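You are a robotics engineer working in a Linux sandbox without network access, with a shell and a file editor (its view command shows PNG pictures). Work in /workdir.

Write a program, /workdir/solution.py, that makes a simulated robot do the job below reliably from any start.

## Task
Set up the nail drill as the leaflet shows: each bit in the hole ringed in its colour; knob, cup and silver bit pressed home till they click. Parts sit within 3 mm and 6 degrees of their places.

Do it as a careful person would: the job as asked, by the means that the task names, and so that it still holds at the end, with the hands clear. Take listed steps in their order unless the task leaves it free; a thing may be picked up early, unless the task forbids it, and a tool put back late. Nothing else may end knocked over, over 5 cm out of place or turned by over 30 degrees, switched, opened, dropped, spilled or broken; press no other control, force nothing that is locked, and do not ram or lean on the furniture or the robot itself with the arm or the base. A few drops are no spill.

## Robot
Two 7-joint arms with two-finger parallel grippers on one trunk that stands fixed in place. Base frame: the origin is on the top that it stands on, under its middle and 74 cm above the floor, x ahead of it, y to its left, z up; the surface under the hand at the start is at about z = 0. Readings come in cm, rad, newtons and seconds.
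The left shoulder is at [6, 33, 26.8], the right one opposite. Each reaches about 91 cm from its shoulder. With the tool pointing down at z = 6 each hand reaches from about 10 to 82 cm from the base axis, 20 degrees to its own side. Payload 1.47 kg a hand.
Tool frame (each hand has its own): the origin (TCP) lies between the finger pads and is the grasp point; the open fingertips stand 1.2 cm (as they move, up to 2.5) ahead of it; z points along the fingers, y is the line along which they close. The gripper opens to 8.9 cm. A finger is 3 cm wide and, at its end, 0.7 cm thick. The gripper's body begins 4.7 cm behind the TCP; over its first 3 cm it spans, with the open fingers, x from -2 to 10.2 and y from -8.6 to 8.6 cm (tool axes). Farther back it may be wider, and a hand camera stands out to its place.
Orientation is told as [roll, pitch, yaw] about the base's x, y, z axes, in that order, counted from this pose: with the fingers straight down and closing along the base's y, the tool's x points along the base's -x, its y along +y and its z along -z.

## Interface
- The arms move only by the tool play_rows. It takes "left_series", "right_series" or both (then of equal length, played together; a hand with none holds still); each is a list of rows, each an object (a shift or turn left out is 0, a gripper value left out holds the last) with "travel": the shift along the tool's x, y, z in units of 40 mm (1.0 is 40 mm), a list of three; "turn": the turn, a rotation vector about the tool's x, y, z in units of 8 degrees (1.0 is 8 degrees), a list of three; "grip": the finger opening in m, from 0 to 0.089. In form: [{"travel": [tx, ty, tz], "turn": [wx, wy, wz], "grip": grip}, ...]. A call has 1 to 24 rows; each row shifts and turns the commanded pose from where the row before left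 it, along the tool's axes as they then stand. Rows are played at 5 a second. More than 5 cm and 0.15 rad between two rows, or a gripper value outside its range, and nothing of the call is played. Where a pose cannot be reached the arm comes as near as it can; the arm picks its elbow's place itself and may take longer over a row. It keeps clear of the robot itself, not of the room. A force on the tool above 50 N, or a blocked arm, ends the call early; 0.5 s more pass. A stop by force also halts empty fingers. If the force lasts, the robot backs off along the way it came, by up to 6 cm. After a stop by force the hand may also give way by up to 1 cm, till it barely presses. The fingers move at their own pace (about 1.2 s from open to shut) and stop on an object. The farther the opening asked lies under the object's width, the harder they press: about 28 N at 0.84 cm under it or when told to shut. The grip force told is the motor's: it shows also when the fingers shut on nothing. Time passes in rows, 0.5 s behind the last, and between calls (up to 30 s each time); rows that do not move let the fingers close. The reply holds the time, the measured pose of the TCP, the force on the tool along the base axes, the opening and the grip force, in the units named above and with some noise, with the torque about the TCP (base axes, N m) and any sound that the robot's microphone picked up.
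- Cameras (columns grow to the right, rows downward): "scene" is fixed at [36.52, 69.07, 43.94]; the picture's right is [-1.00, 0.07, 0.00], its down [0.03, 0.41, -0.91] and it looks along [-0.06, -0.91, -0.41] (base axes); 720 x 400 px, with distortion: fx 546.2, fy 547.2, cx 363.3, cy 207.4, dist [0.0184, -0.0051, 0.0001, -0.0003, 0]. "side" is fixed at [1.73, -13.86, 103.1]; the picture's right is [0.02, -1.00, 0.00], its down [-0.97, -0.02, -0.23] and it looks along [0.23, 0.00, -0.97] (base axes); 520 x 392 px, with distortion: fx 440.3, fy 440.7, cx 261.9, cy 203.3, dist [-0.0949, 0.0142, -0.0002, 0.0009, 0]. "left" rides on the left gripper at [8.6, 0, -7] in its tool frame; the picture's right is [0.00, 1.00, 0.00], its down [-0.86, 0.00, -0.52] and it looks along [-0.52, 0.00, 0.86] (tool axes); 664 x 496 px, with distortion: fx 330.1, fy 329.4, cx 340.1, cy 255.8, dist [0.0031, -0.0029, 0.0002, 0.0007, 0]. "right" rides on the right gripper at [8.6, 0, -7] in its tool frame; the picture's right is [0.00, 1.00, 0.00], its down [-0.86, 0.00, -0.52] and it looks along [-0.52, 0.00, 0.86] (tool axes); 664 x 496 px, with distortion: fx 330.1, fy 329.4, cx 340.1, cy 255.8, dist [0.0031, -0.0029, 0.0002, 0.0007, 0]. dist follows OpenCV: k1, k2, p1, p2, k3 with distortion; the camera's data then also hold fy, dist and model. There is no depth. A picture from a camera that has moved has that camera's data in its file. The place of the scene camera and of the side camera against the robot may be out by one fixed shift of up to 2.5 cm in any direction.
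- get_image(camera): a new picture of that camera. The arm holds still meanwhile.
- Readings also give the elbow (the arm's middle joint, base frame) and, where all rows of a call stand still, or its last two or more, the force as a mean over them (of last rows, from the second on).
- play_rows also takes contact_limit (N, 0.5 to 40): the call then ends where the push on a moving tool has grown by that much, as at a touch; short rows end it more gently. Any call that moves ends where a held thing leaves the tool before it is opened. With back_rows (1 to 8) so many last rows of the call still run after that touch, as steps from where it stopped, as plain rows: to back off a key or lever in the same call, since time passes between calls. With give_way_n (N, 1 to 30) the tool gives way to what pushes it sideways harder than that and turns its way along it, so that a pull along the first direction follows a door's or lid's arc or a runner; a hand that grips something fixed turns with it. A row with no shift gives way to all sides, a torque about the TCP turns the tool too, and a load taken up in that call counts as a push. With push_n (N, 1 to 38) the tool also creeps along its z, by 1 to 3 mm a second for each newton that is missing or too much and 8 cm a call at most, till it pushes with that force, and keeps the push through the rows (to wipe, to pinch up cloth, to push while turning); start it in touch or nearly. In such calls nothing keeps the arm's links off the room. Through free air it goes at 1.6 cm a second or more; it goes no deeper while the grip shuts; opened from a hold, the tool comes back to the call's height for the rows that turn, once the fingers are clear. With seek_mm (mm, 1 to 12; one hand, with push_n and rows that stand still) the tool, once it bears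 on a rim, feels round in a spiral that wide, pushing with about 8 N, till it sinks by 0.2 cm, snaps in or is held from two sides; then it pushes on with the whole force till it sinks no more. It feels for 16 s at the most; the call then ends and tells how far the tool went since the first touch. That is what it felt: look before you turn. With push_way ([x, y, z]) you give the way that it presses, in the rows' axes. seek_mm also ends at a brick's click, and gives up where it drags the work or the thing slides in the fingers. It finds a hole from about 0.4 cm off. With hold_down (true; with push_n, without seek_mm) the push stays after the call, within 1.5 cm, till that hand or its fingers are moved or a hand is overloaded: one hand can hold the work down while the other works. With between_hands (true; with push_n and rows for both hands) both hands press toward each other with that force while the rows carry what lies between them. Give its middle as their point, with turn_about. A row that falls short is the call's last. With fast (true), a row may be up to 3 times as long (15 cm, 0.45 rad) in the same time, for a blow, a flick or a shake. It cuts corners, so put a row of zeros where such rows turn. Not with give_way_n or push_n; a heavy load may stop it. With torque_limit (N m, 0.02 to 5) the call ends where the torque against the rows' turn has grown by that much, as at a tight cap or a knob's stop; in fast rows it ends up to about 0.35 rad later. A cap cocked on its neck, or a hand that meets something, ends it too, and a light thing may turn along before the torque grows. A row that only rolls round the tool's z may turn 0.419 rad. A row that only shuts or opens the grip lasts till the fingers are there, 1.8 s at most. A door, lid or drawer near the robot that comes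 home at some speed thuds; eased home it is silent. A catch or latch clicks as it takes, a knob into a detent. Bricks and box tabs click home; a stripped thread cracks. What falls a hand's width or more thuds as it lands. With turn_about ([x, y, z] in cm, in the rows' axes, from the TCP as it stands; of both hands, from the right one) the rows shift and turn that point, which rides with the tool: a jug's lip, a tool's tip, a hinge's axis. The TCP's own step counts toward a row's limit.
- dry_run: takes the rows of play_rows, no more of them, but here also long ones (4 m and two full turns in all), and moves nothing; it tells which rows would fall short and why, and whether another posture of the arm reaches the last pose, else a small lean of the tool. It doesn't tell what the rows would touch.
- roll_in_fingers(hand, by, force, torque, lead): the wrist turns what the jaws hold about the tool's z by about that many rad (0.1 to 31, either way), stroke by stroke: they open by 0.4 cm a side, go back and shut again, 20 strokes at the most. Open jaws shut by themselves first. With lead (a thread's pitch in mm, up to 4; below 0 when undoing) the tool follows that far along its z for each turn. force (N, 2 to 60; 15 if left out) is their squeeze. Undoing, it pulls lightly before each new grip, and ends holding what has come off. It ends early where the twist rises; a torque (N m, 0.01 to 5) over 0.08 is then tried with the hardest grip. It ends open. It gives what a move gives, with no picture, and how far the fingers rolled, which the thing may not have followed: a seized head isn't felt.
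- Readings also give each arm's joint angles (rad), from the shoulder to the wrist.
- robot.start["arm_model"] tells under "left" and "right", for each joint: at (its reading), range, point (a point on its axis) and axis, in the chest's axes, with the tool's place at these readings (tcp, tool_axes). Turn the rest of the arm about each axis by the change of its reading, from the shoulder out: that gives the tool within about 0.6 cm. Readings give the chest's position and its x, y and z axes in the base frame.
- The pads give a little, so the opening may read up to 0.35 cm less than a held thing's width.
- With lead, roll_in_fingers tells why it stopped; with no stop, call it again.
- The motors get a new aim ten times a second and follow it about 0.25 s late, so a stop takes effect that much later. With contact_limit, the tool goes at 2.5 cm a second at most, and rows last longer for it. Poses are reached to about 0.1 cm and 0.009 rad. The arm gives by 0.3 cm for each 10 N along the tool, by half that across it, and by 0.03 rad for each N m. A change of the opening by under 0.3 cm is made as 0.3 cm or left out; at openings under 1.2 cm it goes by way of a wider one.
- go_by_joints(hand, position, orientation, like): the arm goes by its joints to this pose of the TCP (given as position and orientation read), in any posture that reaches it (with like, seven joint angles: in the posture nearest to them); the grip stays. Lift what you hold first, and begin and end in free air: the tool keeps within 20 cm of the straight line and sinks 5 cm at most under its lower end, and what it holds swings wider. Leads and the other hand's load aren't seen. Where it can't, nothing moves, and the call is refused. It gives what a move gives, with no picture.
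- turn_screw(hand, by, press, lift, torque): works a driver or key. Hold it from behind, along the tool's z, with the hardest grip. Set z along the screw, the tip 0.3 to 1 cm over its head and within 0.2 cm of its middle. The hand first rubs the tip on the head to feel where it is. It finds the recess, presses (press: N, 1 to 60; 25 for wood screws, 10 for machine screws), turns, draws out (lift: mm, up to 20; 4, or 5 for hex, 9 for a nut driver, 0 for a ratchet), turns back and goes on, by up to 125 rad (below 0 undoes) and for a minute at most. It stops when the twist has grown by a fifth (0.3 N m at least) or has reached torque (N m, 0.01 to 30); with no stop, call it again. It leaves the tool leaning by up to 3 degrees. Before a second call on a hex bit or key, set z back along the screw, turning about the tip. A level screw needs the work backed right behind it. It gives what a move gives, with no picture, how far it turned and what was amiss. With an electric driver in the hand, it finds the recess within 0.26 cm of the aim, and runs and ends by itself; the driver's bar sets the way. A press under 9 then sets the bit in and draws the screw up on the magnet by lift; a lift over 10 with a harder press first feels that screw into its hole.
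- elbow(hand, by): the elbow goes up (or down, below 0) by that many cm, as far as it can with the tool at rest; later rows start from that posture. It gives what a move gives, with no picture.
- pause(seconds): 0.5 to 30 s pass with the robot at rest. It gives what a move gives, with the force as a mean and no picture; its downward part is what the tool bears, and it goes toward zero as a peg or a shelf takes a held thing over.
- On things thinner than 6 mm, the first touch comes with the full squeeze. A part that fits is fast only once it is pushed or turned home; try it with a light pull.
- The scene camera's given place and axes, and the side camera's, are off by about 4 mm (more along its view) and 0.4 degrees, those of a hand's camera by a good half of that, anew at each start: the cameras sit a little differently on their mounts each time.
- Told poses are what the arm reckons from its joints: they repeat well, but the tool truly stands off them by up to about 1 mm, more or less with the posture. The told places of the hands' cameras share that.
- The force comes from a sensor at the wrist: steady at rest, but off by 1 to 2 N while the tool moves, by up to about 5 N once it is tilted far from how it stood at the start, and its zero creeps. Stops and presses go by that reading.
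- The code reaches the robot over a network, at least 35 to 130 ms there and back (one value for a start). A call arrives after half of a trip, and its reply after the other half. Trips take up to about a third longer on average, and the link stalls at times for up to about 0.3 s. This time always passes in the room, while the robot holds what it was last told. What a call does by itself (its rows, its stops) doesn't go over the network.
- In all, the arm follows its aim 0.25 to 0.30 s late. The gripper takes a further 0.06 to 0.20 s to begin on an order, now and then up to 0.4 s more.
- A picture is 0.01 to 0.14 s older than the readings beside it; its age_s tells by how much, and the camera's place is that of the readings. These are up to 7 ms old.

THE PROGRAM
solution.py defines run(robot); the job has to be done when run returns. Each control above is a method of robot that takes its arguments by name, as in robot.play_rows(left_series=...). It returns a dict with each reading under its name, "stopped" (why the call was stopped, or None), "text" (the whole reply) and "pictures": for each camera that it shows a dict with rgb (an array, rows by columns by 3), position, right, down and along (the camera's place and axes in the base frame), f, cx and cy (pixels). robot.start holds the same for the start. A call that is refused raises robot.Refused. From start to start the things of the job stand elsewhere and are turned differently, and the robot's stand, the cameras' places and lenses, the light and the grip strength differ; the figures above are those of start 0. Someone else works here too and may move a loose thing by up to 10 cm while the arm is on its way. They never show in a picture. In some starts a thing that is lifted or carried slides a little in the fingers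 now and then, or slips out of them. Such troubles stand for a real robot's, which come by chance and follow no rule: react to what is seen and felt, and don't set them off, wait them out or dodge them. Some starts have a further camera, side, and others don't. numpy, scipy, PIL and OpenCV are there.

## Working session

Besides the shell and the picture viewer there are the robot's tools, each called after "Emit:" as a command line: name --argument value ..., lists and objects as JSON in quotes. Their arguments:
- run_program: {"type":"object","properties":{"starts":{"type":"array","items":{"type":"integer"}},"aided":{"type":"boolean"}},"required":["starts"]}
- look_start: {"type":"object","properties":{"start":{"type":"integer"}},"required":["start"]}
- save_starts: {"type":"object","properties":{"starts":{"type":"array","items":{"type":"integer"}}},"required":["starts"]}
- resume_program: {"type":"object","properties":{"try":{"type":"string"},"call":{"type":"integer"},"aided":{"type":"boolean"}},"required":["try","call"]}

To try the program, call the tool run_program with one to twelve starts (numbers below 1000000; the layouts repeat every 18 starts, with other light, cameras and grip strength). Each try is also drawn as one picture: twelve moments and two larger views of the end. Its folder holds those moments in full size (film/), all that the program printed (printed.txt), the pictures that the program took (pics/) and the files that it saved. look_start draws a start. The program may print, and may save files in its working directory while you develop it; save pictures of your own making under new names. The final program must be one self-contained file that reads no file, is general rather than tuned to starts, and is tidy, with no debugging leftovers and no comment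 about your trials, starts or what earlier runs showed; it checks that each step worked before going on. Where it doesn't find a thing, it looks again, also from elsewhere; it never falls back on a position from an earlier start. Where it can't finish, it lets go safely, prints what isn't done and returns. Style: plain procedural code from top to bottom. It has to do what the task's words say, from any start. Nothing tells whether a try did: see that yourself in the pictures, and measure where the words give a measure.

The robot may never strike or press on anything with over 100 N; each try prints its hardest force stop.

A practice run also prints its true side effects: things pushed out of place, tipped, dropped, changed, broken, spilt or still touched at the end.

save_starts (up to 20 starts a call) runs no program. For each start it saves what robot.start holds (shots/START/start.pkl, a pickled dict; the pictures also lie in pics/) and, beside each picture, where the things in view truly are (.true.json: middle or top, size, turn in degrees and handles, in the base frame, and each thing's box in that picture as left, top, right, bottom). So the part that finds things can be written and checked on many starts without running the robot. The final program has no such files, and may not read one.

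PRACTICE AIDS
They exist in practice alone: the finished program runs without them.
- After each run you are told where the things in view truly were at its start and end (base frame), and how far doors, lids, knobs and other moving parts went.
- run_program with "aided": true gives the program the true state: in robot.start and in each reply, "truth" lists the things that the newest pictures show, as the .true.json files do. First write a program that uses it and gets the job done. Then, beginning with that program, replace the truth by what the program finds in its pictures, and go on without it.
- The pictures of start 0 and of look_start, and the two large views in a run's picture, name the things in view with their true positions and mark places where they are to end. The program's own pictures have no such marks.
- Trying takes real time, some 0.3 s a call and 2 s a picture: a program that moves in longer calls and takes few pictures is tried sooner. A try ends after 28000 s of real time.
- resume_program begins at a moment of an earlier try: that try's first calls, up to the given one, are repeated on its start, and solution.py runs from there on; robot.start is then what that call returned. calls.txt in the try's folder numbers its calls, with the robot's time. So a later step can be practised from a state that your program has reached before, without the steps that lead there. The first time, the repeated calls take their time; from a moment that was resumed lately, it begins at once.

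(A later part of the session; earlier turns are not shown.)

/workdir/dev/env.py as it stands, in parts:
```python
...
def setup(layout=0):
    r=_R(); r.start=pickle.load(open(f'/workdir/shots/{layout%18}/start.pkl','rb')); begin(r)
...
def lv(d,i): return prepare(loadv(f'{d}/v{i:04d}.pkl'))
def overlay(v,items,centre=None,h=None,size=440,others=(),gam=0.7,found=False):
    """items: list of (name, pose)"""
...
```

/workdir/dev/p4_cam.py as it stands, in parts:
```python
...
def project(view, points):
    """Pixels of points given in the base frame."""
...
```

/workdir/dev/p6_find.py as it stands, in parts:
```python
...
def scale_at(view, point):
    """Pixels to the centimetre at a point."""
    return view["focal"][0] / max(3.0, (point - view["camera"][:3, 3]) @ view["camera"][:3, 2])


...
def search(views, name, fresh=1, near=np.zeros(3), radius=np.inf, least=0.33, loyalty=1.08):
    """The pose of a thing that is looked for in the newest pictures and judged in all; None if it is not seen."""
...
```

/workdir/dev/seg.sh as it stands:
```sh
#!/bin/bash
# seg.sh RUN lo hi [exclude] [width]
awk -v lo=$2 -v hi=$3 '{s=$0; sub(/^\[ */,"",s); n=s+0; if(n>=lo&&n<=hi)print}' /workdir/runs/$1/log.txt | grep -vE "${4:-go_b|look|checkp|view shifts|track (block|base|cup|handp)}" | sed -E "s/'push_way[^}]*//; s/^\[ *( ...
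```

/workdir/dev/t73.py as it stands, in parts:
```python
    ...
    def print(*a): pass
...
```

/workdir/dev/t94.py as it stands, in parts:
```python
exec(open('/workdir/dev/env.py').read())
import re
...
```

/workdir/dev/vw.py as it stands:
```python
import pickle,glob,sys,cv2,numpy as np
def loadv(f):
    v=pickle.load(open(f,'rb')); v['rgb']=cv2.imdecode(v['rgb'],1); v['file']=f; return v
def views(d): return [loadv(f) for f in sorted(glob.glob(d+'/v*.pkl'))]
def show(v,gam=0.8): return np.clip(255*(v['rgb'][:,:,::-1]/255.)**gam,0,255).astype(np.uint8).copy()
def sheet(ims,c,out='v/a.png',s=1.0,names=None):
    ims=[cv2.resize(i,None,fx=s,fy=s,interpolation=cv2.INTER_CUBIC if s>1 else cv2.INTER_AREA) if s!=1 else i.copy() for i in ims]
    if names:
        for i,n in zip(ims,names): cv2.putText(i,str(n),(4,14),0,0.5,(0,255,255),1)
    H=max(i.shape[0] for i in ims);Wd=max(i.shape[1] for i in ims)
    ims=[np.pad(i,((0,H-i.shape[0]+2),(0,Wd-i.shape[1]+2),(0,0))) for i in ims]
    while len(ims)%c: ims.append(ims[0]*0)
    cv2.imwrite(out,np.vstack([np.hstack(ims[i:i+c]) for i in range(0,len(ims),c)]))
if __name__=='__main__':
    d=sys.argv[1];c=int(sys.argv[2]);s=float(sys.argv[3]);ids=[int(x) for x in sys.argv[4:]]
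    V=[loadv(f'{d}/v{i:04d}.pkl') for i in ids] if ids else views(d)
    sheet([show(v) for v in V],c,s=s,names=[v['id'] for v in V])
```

```bash
cd /workdir && cat > dev/t95.py <<'E'
import glob,re,numpy as np
np.set_printoptions(precision=2,suppress=True)
for d in sorted(glob.glob('/workdir/runs/030_start*')+glob.glob('/workdir/runs/029_start4[02]')+glob.glob('/workdir/runs/027_start77')):
    L=open(d+'/log.txt').read().split('\n'); P=[]
    for l in L:
        m=re.search(r'play (\w) (\d+) (.*?)\[([-\d., ]+)\] F \[([-\d., ]+)\]',re.sub(r"'push_way': \[[^\]]*\]","",l))
        if m: P.append((m[3],np.array(m[4].split(','),float),np.array(m[5].split(','),float)))
        m=re.search(r'PLACED (knob|cup|silver bit) ',l)
        if m and len(P)>5 and 'push_n' in P[-4][0]:
            seek='seek' in P[-5][0]
            print(d[-3:],m[1][:4],'seek' if seek else '    ','F0',P[-5][2],'press d',P[-4][1]-P[-5][1],'F',P[-4][2],'open',P[-3][1]-P[-4][1],'rise',P[-2][1]-P[-3][1],'F',P[-2][2]); P=[]
E
python dev/t95.py
```

```text
t77 knob      F0 [-4.7  9.  22.9] press d [ 0.   -0.01 -0.01] F [-6.5 12.9 34.5] open [-0.03  0.    0.01] rise [ 0.03  0.04 -0.05] F [-0.4 -0.6  4.1]
t77 knob      F0 [ 0.4 -0.3  0.5] press d [ 0.02 -0.03 -0.16] F [-6.2 13.3 28.2] open [-0.01  0.    0.09] rise [-0.02  0.02  3.95] F [ 0.5 -0.3 -0.1]
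t77 cup seek F0 [3.3 6.7 4.3] press d [-0.01 -0.07 -0.39] F [ 4.1  4.  23.7] open [0.01 0.   0.  ] rise [-0.14 -0.17  0.51] F [-0.1 -0.1  0.2]
t77 silv      F0 [ 0.2 -0.7  1.2] press d [ 0.22 -0.24 -1.34] F [ 0.1 -0.6 15.2] open [-0.01  0.   -0.01] rise [-0.15  0.29  0.29] F [ 0.4 -0.8  0.1]
t40 knob      F0 [-0.4  0.4  0.8] press d [ 0.15 -0.11 -0.46] F [-1.6  8.9 18.6] open [ 0.01  0.   -0.02] rise [-0.25  0.06  0.19] F [-0.4 -0.1 -0.1]
t40 cup seek F0 [0.5 0.9 1.6] press d [ 0.01 -0.04 -0.38] F [-2.5 -2.2 21.3] open [ 0.   -0.01  0.01] rise [-0.01  0.03  0.79] F [-0.5  0.2  0. ]
t40 silv      F0 [-0.1  0.2  0.6] press d [ 0.29  0.08 -0.89] F [ 0.2  0.1 18.1] open [0.02 0.01 0.06] rise [-0.31 -0.09  0.23] F [0.3 0.  0.3]
t42 knob      F0 [0.2 0.3 0.3] press d [ 0.06 -0.13 -0.36] F [-3.5 10.8 21.3] open [ 0.    0.   -0.01] rise [-0.09  0.1   0.13] F [ 0.3  0.3 -0.1]
t42 cup seek F0 [ 0.9 -0.1  0.6] press d [-0.02 -0.03 -0.3 ] F [-2.7 -1.  20.9] open [-0.01  0.    0.  ] rise [-0.02  0.01  0.83] F [ 1.2  0.1 -0.2]
t42 silv      F0 [ 1.5 -0.3  0.4] press d [ 0.24  0.12 -0.92] F [ 1.1  0.4 18. ] open [-0.02 -0.01  0.07] rise [-0.35 -0.15  0.2 ] F [ 1.7 -0.3 -0.3]
100 knob      F0 [0.4 0.5 0.5] press d [ 0.18 -0.02 -0.53] F [-1.2  9.7 20.6] open [ 0.    0.02 -0.01] rise [-0.15  0.01  0.26] F [ 0.2  0.7 -0.1]
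100 cup seek F0 [-0.4 -0.6  1.2] press d [ 0.05  0.01 -0.38] F [-4.2 -2.5 22. ] open [-0.01  0.    0.01] rise [-0.04  0.    0.69] F [-0.3  0.2 -0.6]
100 silv      F0 [-0.3 -0.6  1.1] press d [ 0.19  0.1  -1.25] F [-0.6 -0.7 15.6] open [-0.05 -0.02  0.06] rise [-0.21 -0.17  0.37] F [ 0.1  0.  -0.1]
101 knob      F0 [0.  0.1 0.5] press d [ 0.05  0.01 -0.23] F [-4.8 -8.3 21.5] open [ 0.   -0.01  0.  ] rise [-0.15 -0.02  0.59] F [-0.1  0.  -0.1]
101 cup seek F0 [-4.  -3.3  8.8] press d [ 0.04  0.02 -0.36] F [-6.2 -4.3 22.1] open [-0.01  0.    0.01] rise [0.1  0.08 0.83] F [-0.2 -0.1  0.1]
101 silv      F0 [-0.3 -0.2  1.1] press d [ 0.28  0.23 -0.78] F [-0.3 -0.4 19.3] open [ 0.   -0.01  0.05] rise [-0.32 -0.21  0.14] F [-0.2 -0.1  0. ]
102 knob      F0 [0.9 1.2 0. ] press d [ 0.12 -0.17 -0.58] F [-5.9  4.2 18.9] open [-0.01  0.    0.  ] rise [-0.08  0.1  -0.04] F [ 2.2 -0.9  2.1]
102 cup seek F0 [ 4.3 -3.1  7.4] press d [ 0.03 -0.05 -0.25] F [-1.9 -8.  21. ] open [ 0.   -0.03 -0.01] rise [-0.49  0.32 -0.14] F [ 0.3 -0.8  0.2]
102 silv      F0 [ 0.1 -0.4  1.2] press d [ 0.32  0.24 -1.29] F [ 0.3 -0.5 15.4] open [ 0.02  0.05 -0.1 ] rise [-0.25 -0.16  0.12] F [ 0.3 -0.6  0.2]
103 knob seek F0 [-1.2  0.5  1.3] press d [ 0.01 -0.09 -0.34] F [-5.9 10.8 21.7] open [0. 0. 0.] rise [0.12 0.12 0.21] F [ 0.  -0.5  0.3]
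103 cup seek F0 [ 0.  -0.1  1.1] press d [ 0.09  0.03 -0.43] F [ 0.4 -3.5 21.2] open [0.   0.   0.01] rise [-0.12  0.01  0.77] F [-0.3 -0.2  0.5]
103 silv      F0 [-0.6  0.4  0.8] press d [ 0.3   0.23 -0.82] F [-0.4 -0.1 19.5] open [ 0.   -0.04  0.04] rise [-0.32 -0.21  0.24] F [-0.2  0.4  0. ]
104 knob      F0 [-0.2 -0.5  0.9] press d [ 0.05  0.13 -0.37] F [-4.  -9.6 21.4] open [ 0.    0.   -0.01] rise [-0.05 -0.13  0.19] F [-0.1 -0.5 -0.2]
104 cup seek F0 [-1.8 -0.5 11.1] press d [ 0.   -0.05 -0.38] F [-4.1  0.3 20.2] open [-0.01  0.    0.  ] rise [-0.06  0.21  0.64] F [0.2 0.8 0.4]
104 silv      F0 [0.2 0.6 1.7] press d [ 0.24 -0.18 -1.  ] F [-0.5  0.3 17.8] open [-0.01 -0.01  0.09] rise [-0.3   0.18  0.33] F [0.3 0.5 0.5]
105 knob seek F0 [-2.3  2.1  1.6] press d [ 0.14 -0.17 -0.49] F [-4.7  9.5 23.2] open [-0.01  0.   -0.01] rise [0.01 0.12 0.25] F [ 0.   0.  -0.1]
105 cup seek F0 [ -2.4 -15.6   6.8] press d [ 0.    0.2  -0.47] F [  0.  -11.5  20.4] open [ 0.   -0.01  0.02] rise [-0.16  0.49  0.65] F [-0.2 -1.2 -0.7]
105 silv      F0 [-0.9 -0.7  0.9] press d [ 0.28  0.23 -1.48] F [-1.3 -1.  16.1] open [0.02 0.02 0.05] rise [-0.38 -0.23  0.28] F [-0.8  0.  -0.2]
```

```bash
cd /workdir && grep -h "RES" runs/031_start61/log.txt | cut -c1-130 | head -14; n=$(grep "RES drop pink" runs/031_start61/log.txt | cut -c2-5); dev/seg.sh 031_start61 $n $((n+110)) "play|go_b|track|view shifts|look" 150 | head -50
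```

```text
[  56  124.6   270 cpu  64] RES block  ok 61
[  90  177.7   349 cpu  70] RES red bit  ok 73
[ 117  223.7   427 cpu  77] RES blue bit  ok 78
[ 142  262.3   489 cpu  83] RES green bit  ok 61
[ 168  299.4   552 cpu  90] RES yellow bit  ok 63
[ 181  320.7   579 cpu  92] RES drop pink bit 0.39 [34.71  9.78 13.07] z[-0.02  0.    1.  ] yaw-105.1
[ 285  538.6   857 cpu 122] RES pink bit dropped ['the pink bit is not found'] 305
[ 316  578.1   933 cpu 130] RES white bit  ok 76
[ 344  616.8   998 cpu 136] RES orange sleeve 1  ok 65
[ 355  635.5  1022 cpu 138] RES drop purple sleeve 1 0.49 [ 34.9  -13.98  11.73] z[-0.12  0.04  0.99] yaw41.3
[ 385  680.5  1101 cpu 148] RES purple sleeve 1 dropped ok 103
[ 395  697.6  1122 cpu 149] RES drop orange sleeve 2 0.72 [37.23 -6.73 10.86] z[ 0. -0.  1.] yaw-123.8
[ 430  749.3  1213 cpu 164] RES orange sleeve 2 dropped ok 113
[ 441  772.1  1239 cpu 166] RES drop purple sleeve 2 0.09 [ 33.24 -25.09   5.65] z[-0.01  0.    1.  ] yaw-3.0
181 RES drop pink bit 0.39 [34.71  9.78 13.07] z[-0.02  0.    1.  ] yaw-105.1
182 TROUBLE dropped on purpose
190 rack pink bit []
190 hunt ['pink bit'] [44.   4.   0.5]
192 hunt ['pink bit'] [20.   0.   0.5]
194 hunt ['pink bit'] [ 40.  -14.    0.5]
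198 hunt ['pink bit'] [60.   6.   0.5]
201 hunt ['pink bit'] [34.  36.   0.5]
207 rack pink bit []
207 hunt ['pink bit'] [ 46.  -30.    0.5]
210 hunt ['pink bit'] [  4.  -20.    0.5]
212 hunt ['pink bit'] [22.  54.   0.5]
215 hunt ['pink bit'] [64.  42.   0.5]
217 hunt ['pink bit'] [0.  6.  0.5]
224 hunt ['pink bit'] [ 4.  26.   0.5]
226 hunt ['pink bit'] [-6.  -6.   0.5]
253 rack pink bit []
253 hunt ['pink bit'] [ 42.  -44.    0.5]
256 hunt ['pink bit'] [-8.  56.   0.5]
259 hunt ['pink bit'] [  6.  -48.    0.5]
262 hunt ['pink bit'] [32.  72.   0.5]
265 hunt ['pink bit'] [ 58.  -62.    0.5]
268 hunt ['pink bit'] [-10.    2.    0.5]
275 hunt ['pink bit'] [ 4.  40.   0.5]
282 hunt ['pink bit'] [ 74.  -20.    0.5]
285 RES pink bit dropped ['the pink bit is not found'] 305
285 checkpoint
285 plan white bit right 0.4 2.4 [-0.   0.   5.1] z[ 0.  0. -1.] yaw180.0
287 review rack [0.86] [5.15] [34.58 22.43 -0.09] z[0. 0. 1.] yaw-92.8 -> [34.51 22.39 -0.08] z[0. 0. 1.] yaw-92.9
287 rack white bit [0.51]
287 recheck white bit 0.51 [34.31 17.54  0.53] z[-0.   -0.03  1.  ] yaw-92.9 -> [34.34 17.45  0.52] z[-0.01 -0.01  1.  ] yaw-92.9
289 pick landing [-0.03 -0.03 -0.02]
```

```bash
cd /workdir && cat > dev/t96.py <<'E'
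exec(open('/workdir/dev/env.py').read())
d='/workdir/runs/'+sys.argv[1]; setup(int(d.split('start')[1])); lo,hi=int(sys.argv[2]),int(sys.argv[3]); P=np.array(eval(sys.argv[4]),float); key=sys.argv[5]
ims=[]
for f in sorted(glob.glob(d+'/v*.pkl')):
    c=int(f[-8:-4])
    if lo<=c<=hi:
        v=lv(d,c); u=project(v,P)
        if 0<u[0]<664 and 0<u[1]<440:
            im=overlay(v,[],centre=u,h=scale_at(v,P)*6,size=400); cv2.putText(im,str(c),(4,14),0,0.5,(0,0,255),1); ims.append(im)
            print(c,[(x['centre'],x['yaw'],x['tilt']) for x in v.get('truth') or [] if key in x['name']], v['camera'][:3,3].round(0))
sheet(ims[:8],4)
E
python dev/t96.py 031_start61 182 285 "(34.3,8.8,0.5)" pink
```

```text
190 [([34.3, 8.8, 0.5], 93.0, 92)] [20. 16. 21.]
192 [([34.3, 8.8, 0.5], 93.0, 92)] [44. -9. 27.]
194 [([34.3, 8.8, 0.5], 93.0, 92)] [ 20. -13.  27.]
198 [([34.3, 8.8, 0.5], 93.0, 92)] [ 40. -27.  28.]
203 [([34.3, 8.8, 0.5], 93.0, 92)] [34. 49. 27.]
205 [([34.3, 8.8, 0.5], 93.0, 92)] [48. 31. 20.]
207 [([34.3, 8.8, 0.5], 93.0, 92)] [26. 29. 24.]
243 [([34.3, 8.8, 0.5], 93.0, 92)] [-19. -19.  27.]
251 [([34.3, 8.8, 0.5], 93.0, 92)] [49. 19. 22.]
253 [([34.3, 8.8, 0.5], 93.0, 92)] [20. 20. 22.]
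275 [([34.3, 8.8, 0.5], 93.0, 92)] [-23.  15.  27.]
282 [([34.3, 8.8, 0.5], 93.0, 92)] [-9. 53. 27.]
```

View /workdir/v/a.png

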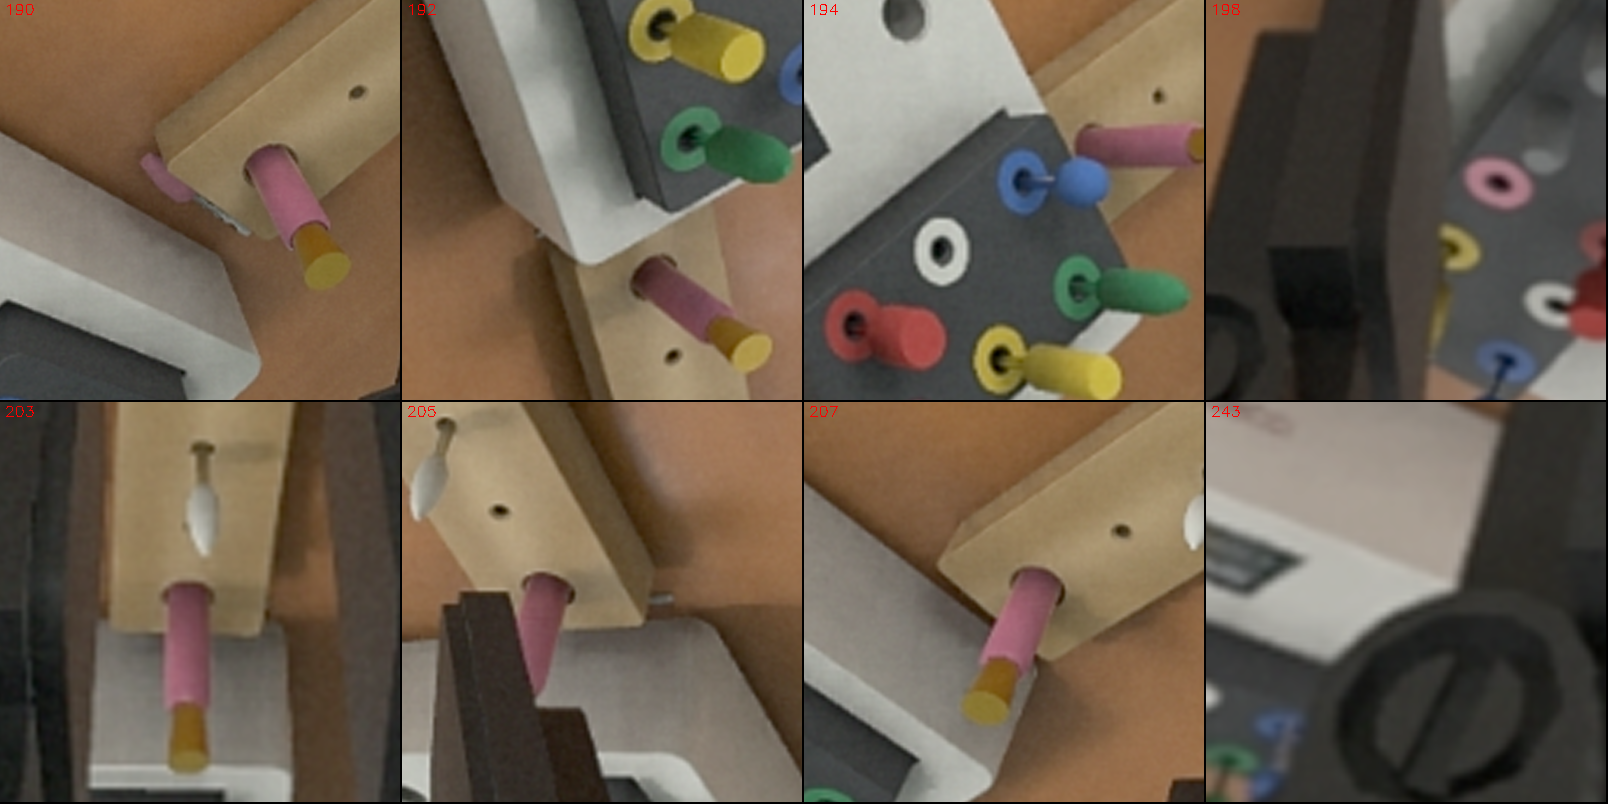

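```bash
cd /workdir && cmp solution.py bak/final1.py && grep -n "#" solution.py | grep -v "# -----" | cut -c1-140; grep -n "open(\|import \|print(" solution.py | cut -c1-130; grep -ci "trial\|start [0-9]\|debug\|truth" solution.py
```

```text
18:# All that is known about the robot and the table; begin() tells its entries.
80:# Balls that cover the upright right arm: link, place from the shoulder, radius.
89:WRIST_BALL = 17  # the first of them that belongs to the wrist
90:# Balls that cover the gripper's body and its camera, in the tool frame.
199:# A thing is made of pieces. A piece is a profile of (radius, height, colour of the band that ends there),
200:# swept round a rectangular core; it stands as it does in the finished set-up, with its foot at the origin.
285:# The colour by which each thing is looked for.
290:# The ways in which each thing can rest: its tilt in degrees, and its height over the top; first as it is laid out.
296:# The quarter turns about its length that leave the hood's outline much the same.
300:# How far a thing on a level top may be off its first estimate: three shifts and three turns.
400:# The zones round the arms' columns that the robot keeps its hands out of.
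819:        "tool": {}, "q": {}, "width": {},  # each hand's pose, joint angles and opening
820:        "held": {},  # each loaded hand's part and that part's pose in the tool frame
821:        "at": {}, "in": {},  # each known thing's pose, and the holder that it sits in
822:        "last seen": {},  # where a thing was before it fell, was laid aside or went missing
823:        "mistaken": [],  # where a part seemed to be but could not be taken
824:        "missed at": np.inf,  # where the last look before a grip did not show the part
825:        "score": 0,  # how well the pictures bore out the last search
826:        "sure of ends": 0,  # the best such score for which way round the part lies
827:        "span": 0,  # the width of the part between the fingers
829:        "table": np.zeros(GROUND.shape[:2], bool),  # where on the ground grid the table has been seen
830:        "unseen": np.ones(GROUND.shape[:2]),  # how likely a part is to have been overlooked there
831:        "park": {},  # the posture in which each arm waits
832:        "been": {hand: [] for hand in HANDS},  # postures that have been passed
833:        "refused": {hand: [] for hand in HANDS},  # postures that an arm would not take
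834:        "failed": {hand: [] for hand in HANDS}})  # tool poses that have failed on the present part
960:# Each colour against the table's, as logarithms: brightness, red over green, blue over green; then their spreads.
975:# The other colours that a face can show, as the light falls.
1603:# Where each part is held: the height on it, how far the fingertips reach past that, and its width there.
1869:        return  # It has been found here anew from elsewhere, so it is this picture that shows it badly.
6:import cv2
7:import numpy as np
8:from scipy import ndimage
9:from scipy.optimize import linear_sum_assignment
10:from scipy.spatial.transform import Rotation
2030:        print(f"the {name} is watched by one camera only")
2319:            print(trouble)
2393:    print("Not done: " + "; ".join(faults) if faults else "The nail drill is set up.")
0
```

Emit:
run_program --starts '[118,119,120,121,122,123]' --aided false

```text
start 118: the program ran to its end; ended at 889 s after 549 calls; force stops 0; side effects: none; picture: runs/034_start118/film.png
truly, at the start (base frame, cm): bit block middle [11.8, 19.7, 1.7], turned 22.0 degrees; green bullet bit middle [31.6, 24.1, 3.0], turned 84.0 degrees; yellow barrel bit middle [32.6, 33.7, 2.8], turned 84.0 degrees; pink cone bit middle [31.0, 17.8, 2.8], turned 84.0 degrees; blue ball bit middle [48.6, -0.9, 0.4], turned 15.0 degrees; white flame bit middle [31.3, 21.0, 2.8], turned 84.0 degrees; red drum bit middle [52.8, 31.3, 0.6], turned -52.0 degrees; wire brush middle [30.6, 14.7, 3.7], turned 84.0 degrees; orange sanding sleeve middle [25.1, -23.2, 1.0], turned 6.0 degrees; orange sanding sleeve middle [46.6, -30.5, 1.0], turned -159.0 degrees; purple sanding sleeve middle [32.0, -46.0, 1.0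], turned 104.0 degrees; purple sanding sleeve middle [34.2, -40.7, 1.0], turned 163.0 degrees; clear hood middle [45.2, 15.0, 2.8], turned -75.0 degrees; drill handpiece middle [39.5, -33.8, 1.8], turned 14.0 degrees; speed knob middle [14.5, 3.0, 0.9], turned 87.0 degrees; charging cup middle [16.6, -20.6, 1.8], turned -26.0 degrees
truly, at the end (base frame, cm): bit block middle [32.5, -1.1, 6.1], turned -90.0 degrees; green bullet bit middle [34.0, 4.7, 7.3], turned 44.0 degrees; yellow barrel bit middle [34.1, 1.8, 7.1], turned 67.0 degrees; pink cone bit middle [34.0, -1.0, 7.1], turned 44.0 degrees; blue ball bit middle [31.0, 4.6, 6.8], turned -24.0 degrees; red drum bit middle [31.1, -1.1, 6.8], turned -71.0 degrees; wire brush middle [26.5, 5.0, 6.3], turned 90.0 degrees; orange sanding sleeve middle [34.1, -4.0, 7.4], turned 143.0 degrees; orange sanding sleeve middle [34.1, -6.9, 7.4], turned -145.0 degrees; purple sanding sleeve middle [31.1, -6.9, 7.4], turned 99.0 degrees; purple sanding sleeve middle [31.0, -4.1, 7.4], turned 63.0 degrees; clear hood middle [32.6, -1.1, 7.8], turned -90.0 degrees; drill handpiece middle [32.9, -13.5, 10.6], turned -124.0 degrees; speed knob middle [26.7, -13.5, 5.9], turned 0.0 degrees; charging cup middle [32.9, -13.5, 6.4], turned 0.0 degrees; silver carbide bit middle [33.0, -13.4, 17.0], turned 49.0 degrees
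the block has to be taken anew
the fingers did not close on the purple sleeve 2
The nail drill is set up.

start 119: the program ran to its end; ended at 808 s after 516 calls; force stops 0; side effects: none; picture: runs/034_start119/film.png
truly, at the start (base frame, cm): bit block middle [44.5, 12.1, 1.7], turned -109.0 degrees; green bullet bit middle [34.5, 23.3, 3.0], turned 90.0 degrees; yellow barrel bit middle [34.5, 32.9, 2.8], turned 90.0 degrees; pink cone bit middle [34.5, 16.9, 2.8], turned 90.0 degrees; blue ball bit middle [18.6, 9.2, 0.4], turned -160.0 degrees; white flame bit middle [34.5, 20.1, 2.8], turned 90.0 degrees; red drum bit middle [20.0, 30.3, 0.6], turned 79.0 degrees; wire brush middle [34.5, 13.8, 3.7], turned 90.0 degrees; orange sanding sleeve middle [47.3, -39.8, 1.0], turned -51.0 degrees; orange sanding sleeve middle [18.0, -12.4, 1.0], turned 94.0 degrees; purple sanding sleeve middle [40.1, -38.9, 1.0], turned -135.0 degrees; purple sanding sleeve middle [35.2, -43.0, 1.0], turned -38.0 degrees; clear hood middle [51.2, 27.5, 2.8], turned -159.0 degrees; drill handpiece middle [44.0, -17.9, 1.8], turned -7.0 degrees; speed knob middle [40.2, -32.7, 0.9], turned -119.0 degrees; charging cup middle [29.8, -24.5, 1.8], turned -74.0 degrees
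truly, at the end (base frame, cm): bit block middle [32.5, -1.2, 6.1], turned -90.0 degrees; green bullet bit middle [34.1, 4.6, 7.3], turned 22.0 degrees; yellow barrel bit middle [34.0, 1.7, 7.1], turned 86.0 degrees; blue ball bit middle [31.1, 4.6, 6.8], turned -125.0 degrees; white flame bit middle [31.0, 1.7, 7.1], turned 89.0 degrees; red drum bit middle [31.1, -1.2, 6.8], turned 86.0 degrees; wire brush middle [26.6, 4.9, 6.3], turned 67.0 degrees; orange sanding sleeve middle [34.0, -7.0, 7.4], turned 39.0 degrees; orange sanding sleeve middle [34.0, -4.2, 7.4], turned -116.0 degrees; purple sanding sleeve middle [31.0, -7.0, 7.4], turned -90.0 degrees; purple sanding sleeve middle [31.0, -4.1, 7.4], turned -106.0 degrees; clear hood middle [32.6, -1.2, 7.8], turned -90.0 degrees; drill handpiece middle [32.8, -13.6, 10.6], turned -123.0 degrees; speed knob middle [26.6, -13.6, 5.9], turned -149.0 degrees; charging cup middle [32.8, -13.6, 6.4], turned -65.0 degrees; silver carbide bit middle [32.9, -13.6, 17.0], turned -177.0 degrees
The nail drill is set up.

start 120: the program ran to its end; ended at 1088 s after 606 calls; force stops 0; side effects: pressed on studio list with the arm or base; picture: runs/034_start120/film.png
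truly, at the start (base frame, cm): bit block middle [30.8, 24.3, 1.7], turned 64.0 degrees; green bullet bit middle [26.5, 5.2, 3.0], turned -177.0 degrees; yellow barrel bit middle [16.9, 4.7, 2.8], turned -177.0 degrees; pink cone bit middle [32.9, 5.6, 2.8], turned -177.0 degrees; blue ball bit middle [20.5, -5.7, 0.4], turned 43.0 degrees; white flame bit middle [29.7, 5.4, 2.8], turned -177.0 degrees; red drum bit middle [14.3, -5.2, 0.6], turned 53.0 degrees; wire brush middle [36.0, 5.7, 3.7], turned -177.0 degrees; orange sanding sleeve middle [69.3, 10.1, 1.0], turned 86.0 degrees; orange sanding sleeve middle [67.2, -23.8, 1.0], turned 92.0 degrees; purple sanding sleeve middle [58.4, 19.3, 1.0], turned -110.0 degrees; purple sanding sleeve middle [49.1, -10.6, 1.0], turned 94.0 degrees; clear hood middle [40.9, -23.4, 2.8], turned -12.0 degrees; drill handpiece middle [85.0, 7.9, 1.8], turned 88.0 degrees; speed knob middle [47.6, 14.2, 0.9], turned 119.0 degrees; charging cup middle [77.7, 15.4, 1.8], turned 176.0 degrees
truly, at the end (base frame, cm): bit block middle [51.2, 2.3, 6.1], turned -1.0 degrees; green bullet bit middle [45.4, 4.0, 7.3], turned -114.0 degrees; yellow barrel bit middle [48.2, 3.8, 7.1], turned 112.0 degrees; pink cone bit middle [51.3, 3.9, 7.1], turned -136.0 degrees; blue ball bit middle [45.3, 1.0, 6.8], turned 177.0 degrees; white flame bit middle [48.3, 0.9, 7.1], turned 133.0 degrees; red drum bit middle [51.1, 0.8, 6.8], turned -173.0 degrees; wire brush middle [44.9, -3.6, 6.3], turned 112.0 degrees; orange sanding sleeve middle [54.1, 3.8, 7.4], turned -3.0 degrees; orange sanding sleeve middle [56.9, 3.8, 7.4], turned 0.0 degrees; purple sanding sleeve middle [56.9, 0.8, 7.4], turned -38.0 degrees; purple sanding sleeve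 middle [54.1, 0.8, 7.4], turned 137.0 degrees; clear hood middle [51.2, 2.3, 7.8], turned -1.0 degrees; drill handpiece middle [63.5, 2.5, 10.6], turned 102.0 degrees; speed knob middle [63.4, -3.7, 5.9], turned -174.0 degrees; charging cup middle [63.5, 2.5, 6.4], turned -59.0 degrees
the brush is not where it was
the fingers did not close on the cup
the cup has to be taken anew
the handpiece has to be taken anew
The nail drill is set up.

start 121: the program ran to its end; ended at 1090 s after 642 calls; force stops 0; side effects: none; picture: runs/034_start121/film.png
truly, at the start (base frame, cm): bit block middle [8.6, 10.6, 1.7], turned 178.0 degrees; green bullet bit middle [29.5, 18.3, 3.0], turned 90.0 degrees; yellow barrel bit middle [29.5, 27.9, 2.8], turned 90.0 degrees; pink cone bit middle [29.5, 11.9, 2.8], turned 90.0 degrees; blue ball bit middle [14.1, 24.0, 0.4], turned 92.0 degrees; white flame bit middle [29.5, 15.1, 2.8], turned 90.0 degrees; red drum bit middle [7.2, 19.4, 0.6], turned 83.0 degrees; wire brush middle [29.5, 8.8, 3.7], turned 90.0 degrees; orange sanding sleeve middle [18.0, -35.6, 1.0], turned 23.0 degrees; orange sanding sleeve middle [44.6, -26.2, 1.0], turned 24.0 degrees; purple sanding sleeve middle [39.2, -21.8, 1.0], turned -113.0 degrees; purple sanding sleeve middle [29.5, -49.8, 1.0], turned -155.0 degrees; clear hood middle [46.9, 22.3, 2.8], turned -55.0 degrees; drill handpiece middle [29.2, -34.4, 1.8], turned -26.0 degrees; speed knob middle [44.1, -14.6, 0.9], turned -50.0 degrees; charging cup middle [11.1, -18.5, 1.8], turned 19.0 degrees
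truly, at the end (base frame, cm): bit block middle [27.5, -6.2, 6.1], turned -90.0 degrees; green bullet bit middle [29.1, -0.4, 7.3], turned 44.0 degrees; yellow barrel bit middle [29.1, -3.3, 7.1], turned 90.0 degrees; blue ball bit middle [26.1, -0.4, 6.8], turned -45.0 degrees; red drum bit middle [26.1, -6.2, 6.8], turned -49.0 degrees; wire brush middle [21.6, -0.1, 6.3], turned 67.0 degrees; orange sanding sleeve middle [29.1, -9.1, 7.4], turned 41.0 degrees; orange sanding sleeve middle [29.0, -12.0, 7.4], turned -7.0 degrees; purple sanding sleeve middle [26.1, -12.0, 7.4], turned -125.0 degrees; purple sanding sleeve middle [26.1, -9.1, 7.4], turned 134.0 degrees; clear hood middle [27.5, -6.2, 7.8], turned -90.0 degrees; drill handpiece middle [27.8, -18.5, 10.6], turned -146.0 degrees; speed knob middle [21.7, -18.5, 5.9], turned 178.0 degrees; charging cup middle [27.9, -18.6, 6.4], turned -55.0 degrees; silver carbide bit middle [27.9, -18.5, 17.0], turned 137.0 degrees; handpiece rest middle [29.8, -33.1, 0.7], turned -116.0 degrees
the orange sleeve 1 cannot be come at
the cup has to be taken anew
the right arm was stopped on its way: stopped (right hand): the held thing left the tool; the commanded pose is now the measured one
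The nail drill is set up.

start 122: the program ran to its end; ended at 990 s after 582 calls; force stops 0; side effects: none; picture: runs/034_start122/film.png
truly, at the start (base frame, cm): bit block middle [11.1, 55.6, 1.7], turned 151.0 degrees; green bullet bit middle [33.5, 54.8, 3.0], turned 84.0 degrees; yellow barrel bit middle [34.5, 64.4, 2.8], turned 84.0 degrees; pink cone bit middle [32.9, 48.5, 2.8], turned 84.0 degrees; blue ball bit middle [51.9, 61.1, 0.4], turned 20.0 degrees; white flame bit middle [33.2, 51.7, 2.8], turned 84.0 degrees; red drum bit middle [42.3, 58.6, 0.6], turned 166.0 degrees; wire brush middle [32.5, 45.4, 3.7], turned 84.0 degrees; orange sanding sleeve middle [46.2, 30.1, 1.0], turned -77.0 degrees; orange sanding sleeve middle [23.7, -15.9, 1.0], turned -76.0 degrees; purple sanding sleeve middle [33.1, -8.3, 1.0], turned 163.0 degrees; purple sanding sleeve middle [18.8, 34.2, 1.0], turned -96.0 degrees; clear hood middle [18.3, 69.4, 2.8], turned -172.0 degrees; drill handpiece middle [42.2, 0.8, 1.8], turned 33.0 degrees; speed knob middle [31.2, -1.3, 0.9], turned -27.0 degrees; charging cup middle [12.0, 13.2, 1.8], turned -8.0 degrees
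truly, at the end (base frame, cm): bit block middle [32.5, 28.6, 6.1], turned -91.0 degrees; green bullet bit middle [34.2, 34.3, 7.3], turned 157.0 degrees; yellow barrel bit middle [34.1, 31.4, 7.1], turned 0.0 degrees; pink cone bit middle [34.1, 28.6, 7.1], turned -24.0 degrees; blue ball bit middle [31.1, 34.3, 6.8], turned -58.0 degrees; white flame bit middle [31.1, 31.5, 7.1], turned 0.0 degrees; red drum bit middle [31.0, 28.6, 6.8], turned -88.0 degrees; wire brush middle [26.5, 34.8, 6.3], turned 179.0 degrees; orange sanding sleeve middle [34.0, 25.7, 7.4], turned -100.0 degrees; orange sanding sleeve middle [34.0, 22.8, 7.4], turned 41.0 degrees; purple sanding sleeve middle [31.0, 25.7, 7.4], turned 125.0 degrees; purple sanding sleeve middle [31.0, 22.8, 7.4], turned -152.0 degrees; clear hood middle [32.6, 28.6, 7.8], turned 89.0 degrees; drill handpiece middle [32.8, 16.3, 10.6], turned 78.0 degrees; speed knob middle [26.5, 16.3, 5.9], turned -68.0 degrees; charging cup middle [32.7, 16.2, 6.4], turned -44.0 degrees
The nail drill is set up.

start 123: the program ran to its end; ended at 829 s after 517 calls; force stops 0; side effects: none; picture: runs/034_start123/film.png
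truly, at the start (base frame, cm): bit block middle [18.4, 0.1, 1.7], turned -87.0 degrees; green bullet bit middle [38.9, 26.2, 3.0], turned 102.0 degrees; yellow barrel bit middle [36.9, 35.6, 2.8], turned 102.0 degrees; pink cone bit middle [40.3, 20.0, 2.8], turned 102.0 degrees; blue ball bit middle [54.0, 22.8, 0.4], turned 7.0 degrees; white flame bit middle [39.6, 23.1, 2.8], turned 102.0 degrees; red drum bit middle [45.1, 3.9, 0.6], turned 0.0 degrees; wire brush middle [40.9, 16.9, 3.7], turned 102.0 degrees; orange sanding sleeve middle [41.6, -0.7, 1.0], turned 154.0 degrees; orange sanding sleeve middle [20.3, -23.8, 1.0], turned 72.0 degrees; purple sanding sleeve middle [28.4, -36.9, 1.0], turned 118.0 degrees; purple sanding sleeve middle [28.0, -21.9, 1.0], turned -162.0 degrees; clear hood middle [20.3, 22.5, 2.8], turned -39.0 degrees; drill handpiece middle [38.7, -30.2, 1.8], turned -2.0 degrees; speed knob middle [43.3, -15.9, 0.9], turned 63.0 degrees; charging cup middle [46.1, -23.0, 1.8], turned -88.0 degrees
truly, at the end (base frame, cm): bit block middle [32.4, -1.2, 6.1], turned -90.0 degrees; green bullet bit middle [33.8, 4.5, 7.3], turned 23.0 degrees; yellow barrel bit middle [33.8, 1.6, 7.1], turned 70.0 degrees; pink cone bit middle [33.8, -1.1, 7.1], turned -45.0 degrees; red drum bit middle [30.9, -1.3, 6.8], turned 89.0 degrees; wire brush middle [26.4, 5.0, 6.3], turned 68.0 degrees; orange sanding sleeve middle [34.0, -7.0, 7.4], turned 87.0 degrees; orange sanding sleeve middle [33.9, -4.2, 7.4], turned 99.0 degrees; purple sanding sleeve middle [31.0, -7.0, 7.4], turned 164.0 degrees; purple sanding sleeve middle [30.9, -4.2, 7.4], turned -142.0 degrees; clear hood middle [32.5, -1.1, 7.8], turned -90.0 degrees; drill handpiece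 middle [32.9, -13.5, 10.6], turned -124.0 degrees; speed knob middle [26.7, -13.5, 5.9], turned 129.0 degrees; charging cup middle [32.9, -13.5, 6.4], turned -91.0 degrees; silver carbide bit middle [33.0, -13.5, 17.0], turned -157.0 degrees
The nail drill is set up.
```

```bash
cd /workdir && ls runs/034_start120/film; grep -ih "studio" -r shots/12 runs/030_start102/log.txt 2>/dev/null | head -3 | cut -c1-300; head -3 runs/034_start120/calls.txt; cat runs/034_start120/pics/$(ls runs/034_start120/pics | grep json | tail -1) | tr -d ' \n' | cut -c1-500; ls runs/034_start120/pics | wc -l
```

```text
00_0s.png
01_40s.png
02_117s.png
03_153s.png
04_200s.png
05_255s.png
06_354s.png
07_440s.png
08_543s.png
09_675s.png
10_930s.png
11_1088s.png
1 1.6 s play_rows
2 1.7 s get_image
3 3.4 s play_rows
{"position":[47.78,-8.72,23.66],"right":[0.5722,-0.4554,0.6821],"down":[0.1282,-0.7718,-0.6229],"along":[0.81,0.4438,-0.3832],"f":330.1,"cx":340.1,"cy":255.8,"fy":329.4,"dist":[0.0031,-0.0029,0.0002,0.0007,0],"model":"radial","age_s":0.032}
356
```

View /workdir/runs/034_start120/film.png

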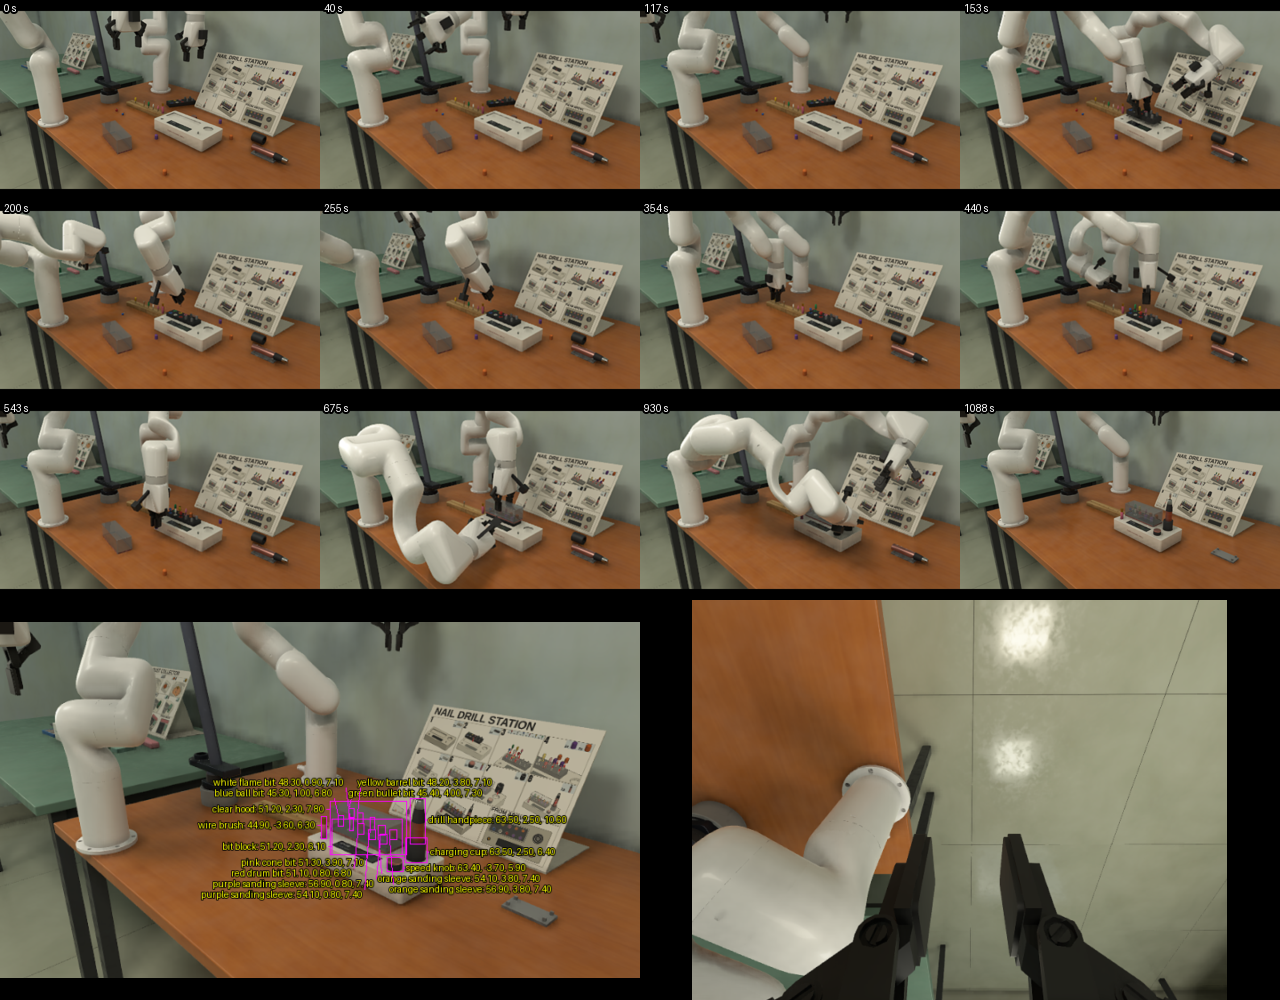

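```bash
cd /workdir; cmp solution.py bak/final1.py && echo same; wc -l solution.py dev/p*.py; ls runs | tail -30; cat runs/034_start120/printed.txt
```

```text
same
  2393 solution.py
   194 dev/p1_kin.py
   184 dev/p2_models.py
   340 dev/p3_plan.py
   121 dev/p4_cam.py
   117 dev/p5_fit.py
   427 dev/p6_find.py
   225 dev/p7_survey.py
   246 dev/p8_work.py
   581 dev/p9_job.py
    18 dev/plot.py
    63 dev/prof.py
  4909 total
030_start100
030_start101
030_start102
030_start103
030_start104
030_start105
031_start54
031_start55
031_start60
031_start61
031_start63
031_start71
032_start106
032_start107
032_start108
032_start109
032_start110
032_start111
033_start112
033_start113
033_start114
033_start115
033_start116
033_start117
034_start118
034_start119
034_start120
034_start121
034_start122
034_start123
the brush is not where it was
the fingers did not close on the cup
the cup has to be taken anew
the handpiece has to be taken anew
The nail drill is set up.
```

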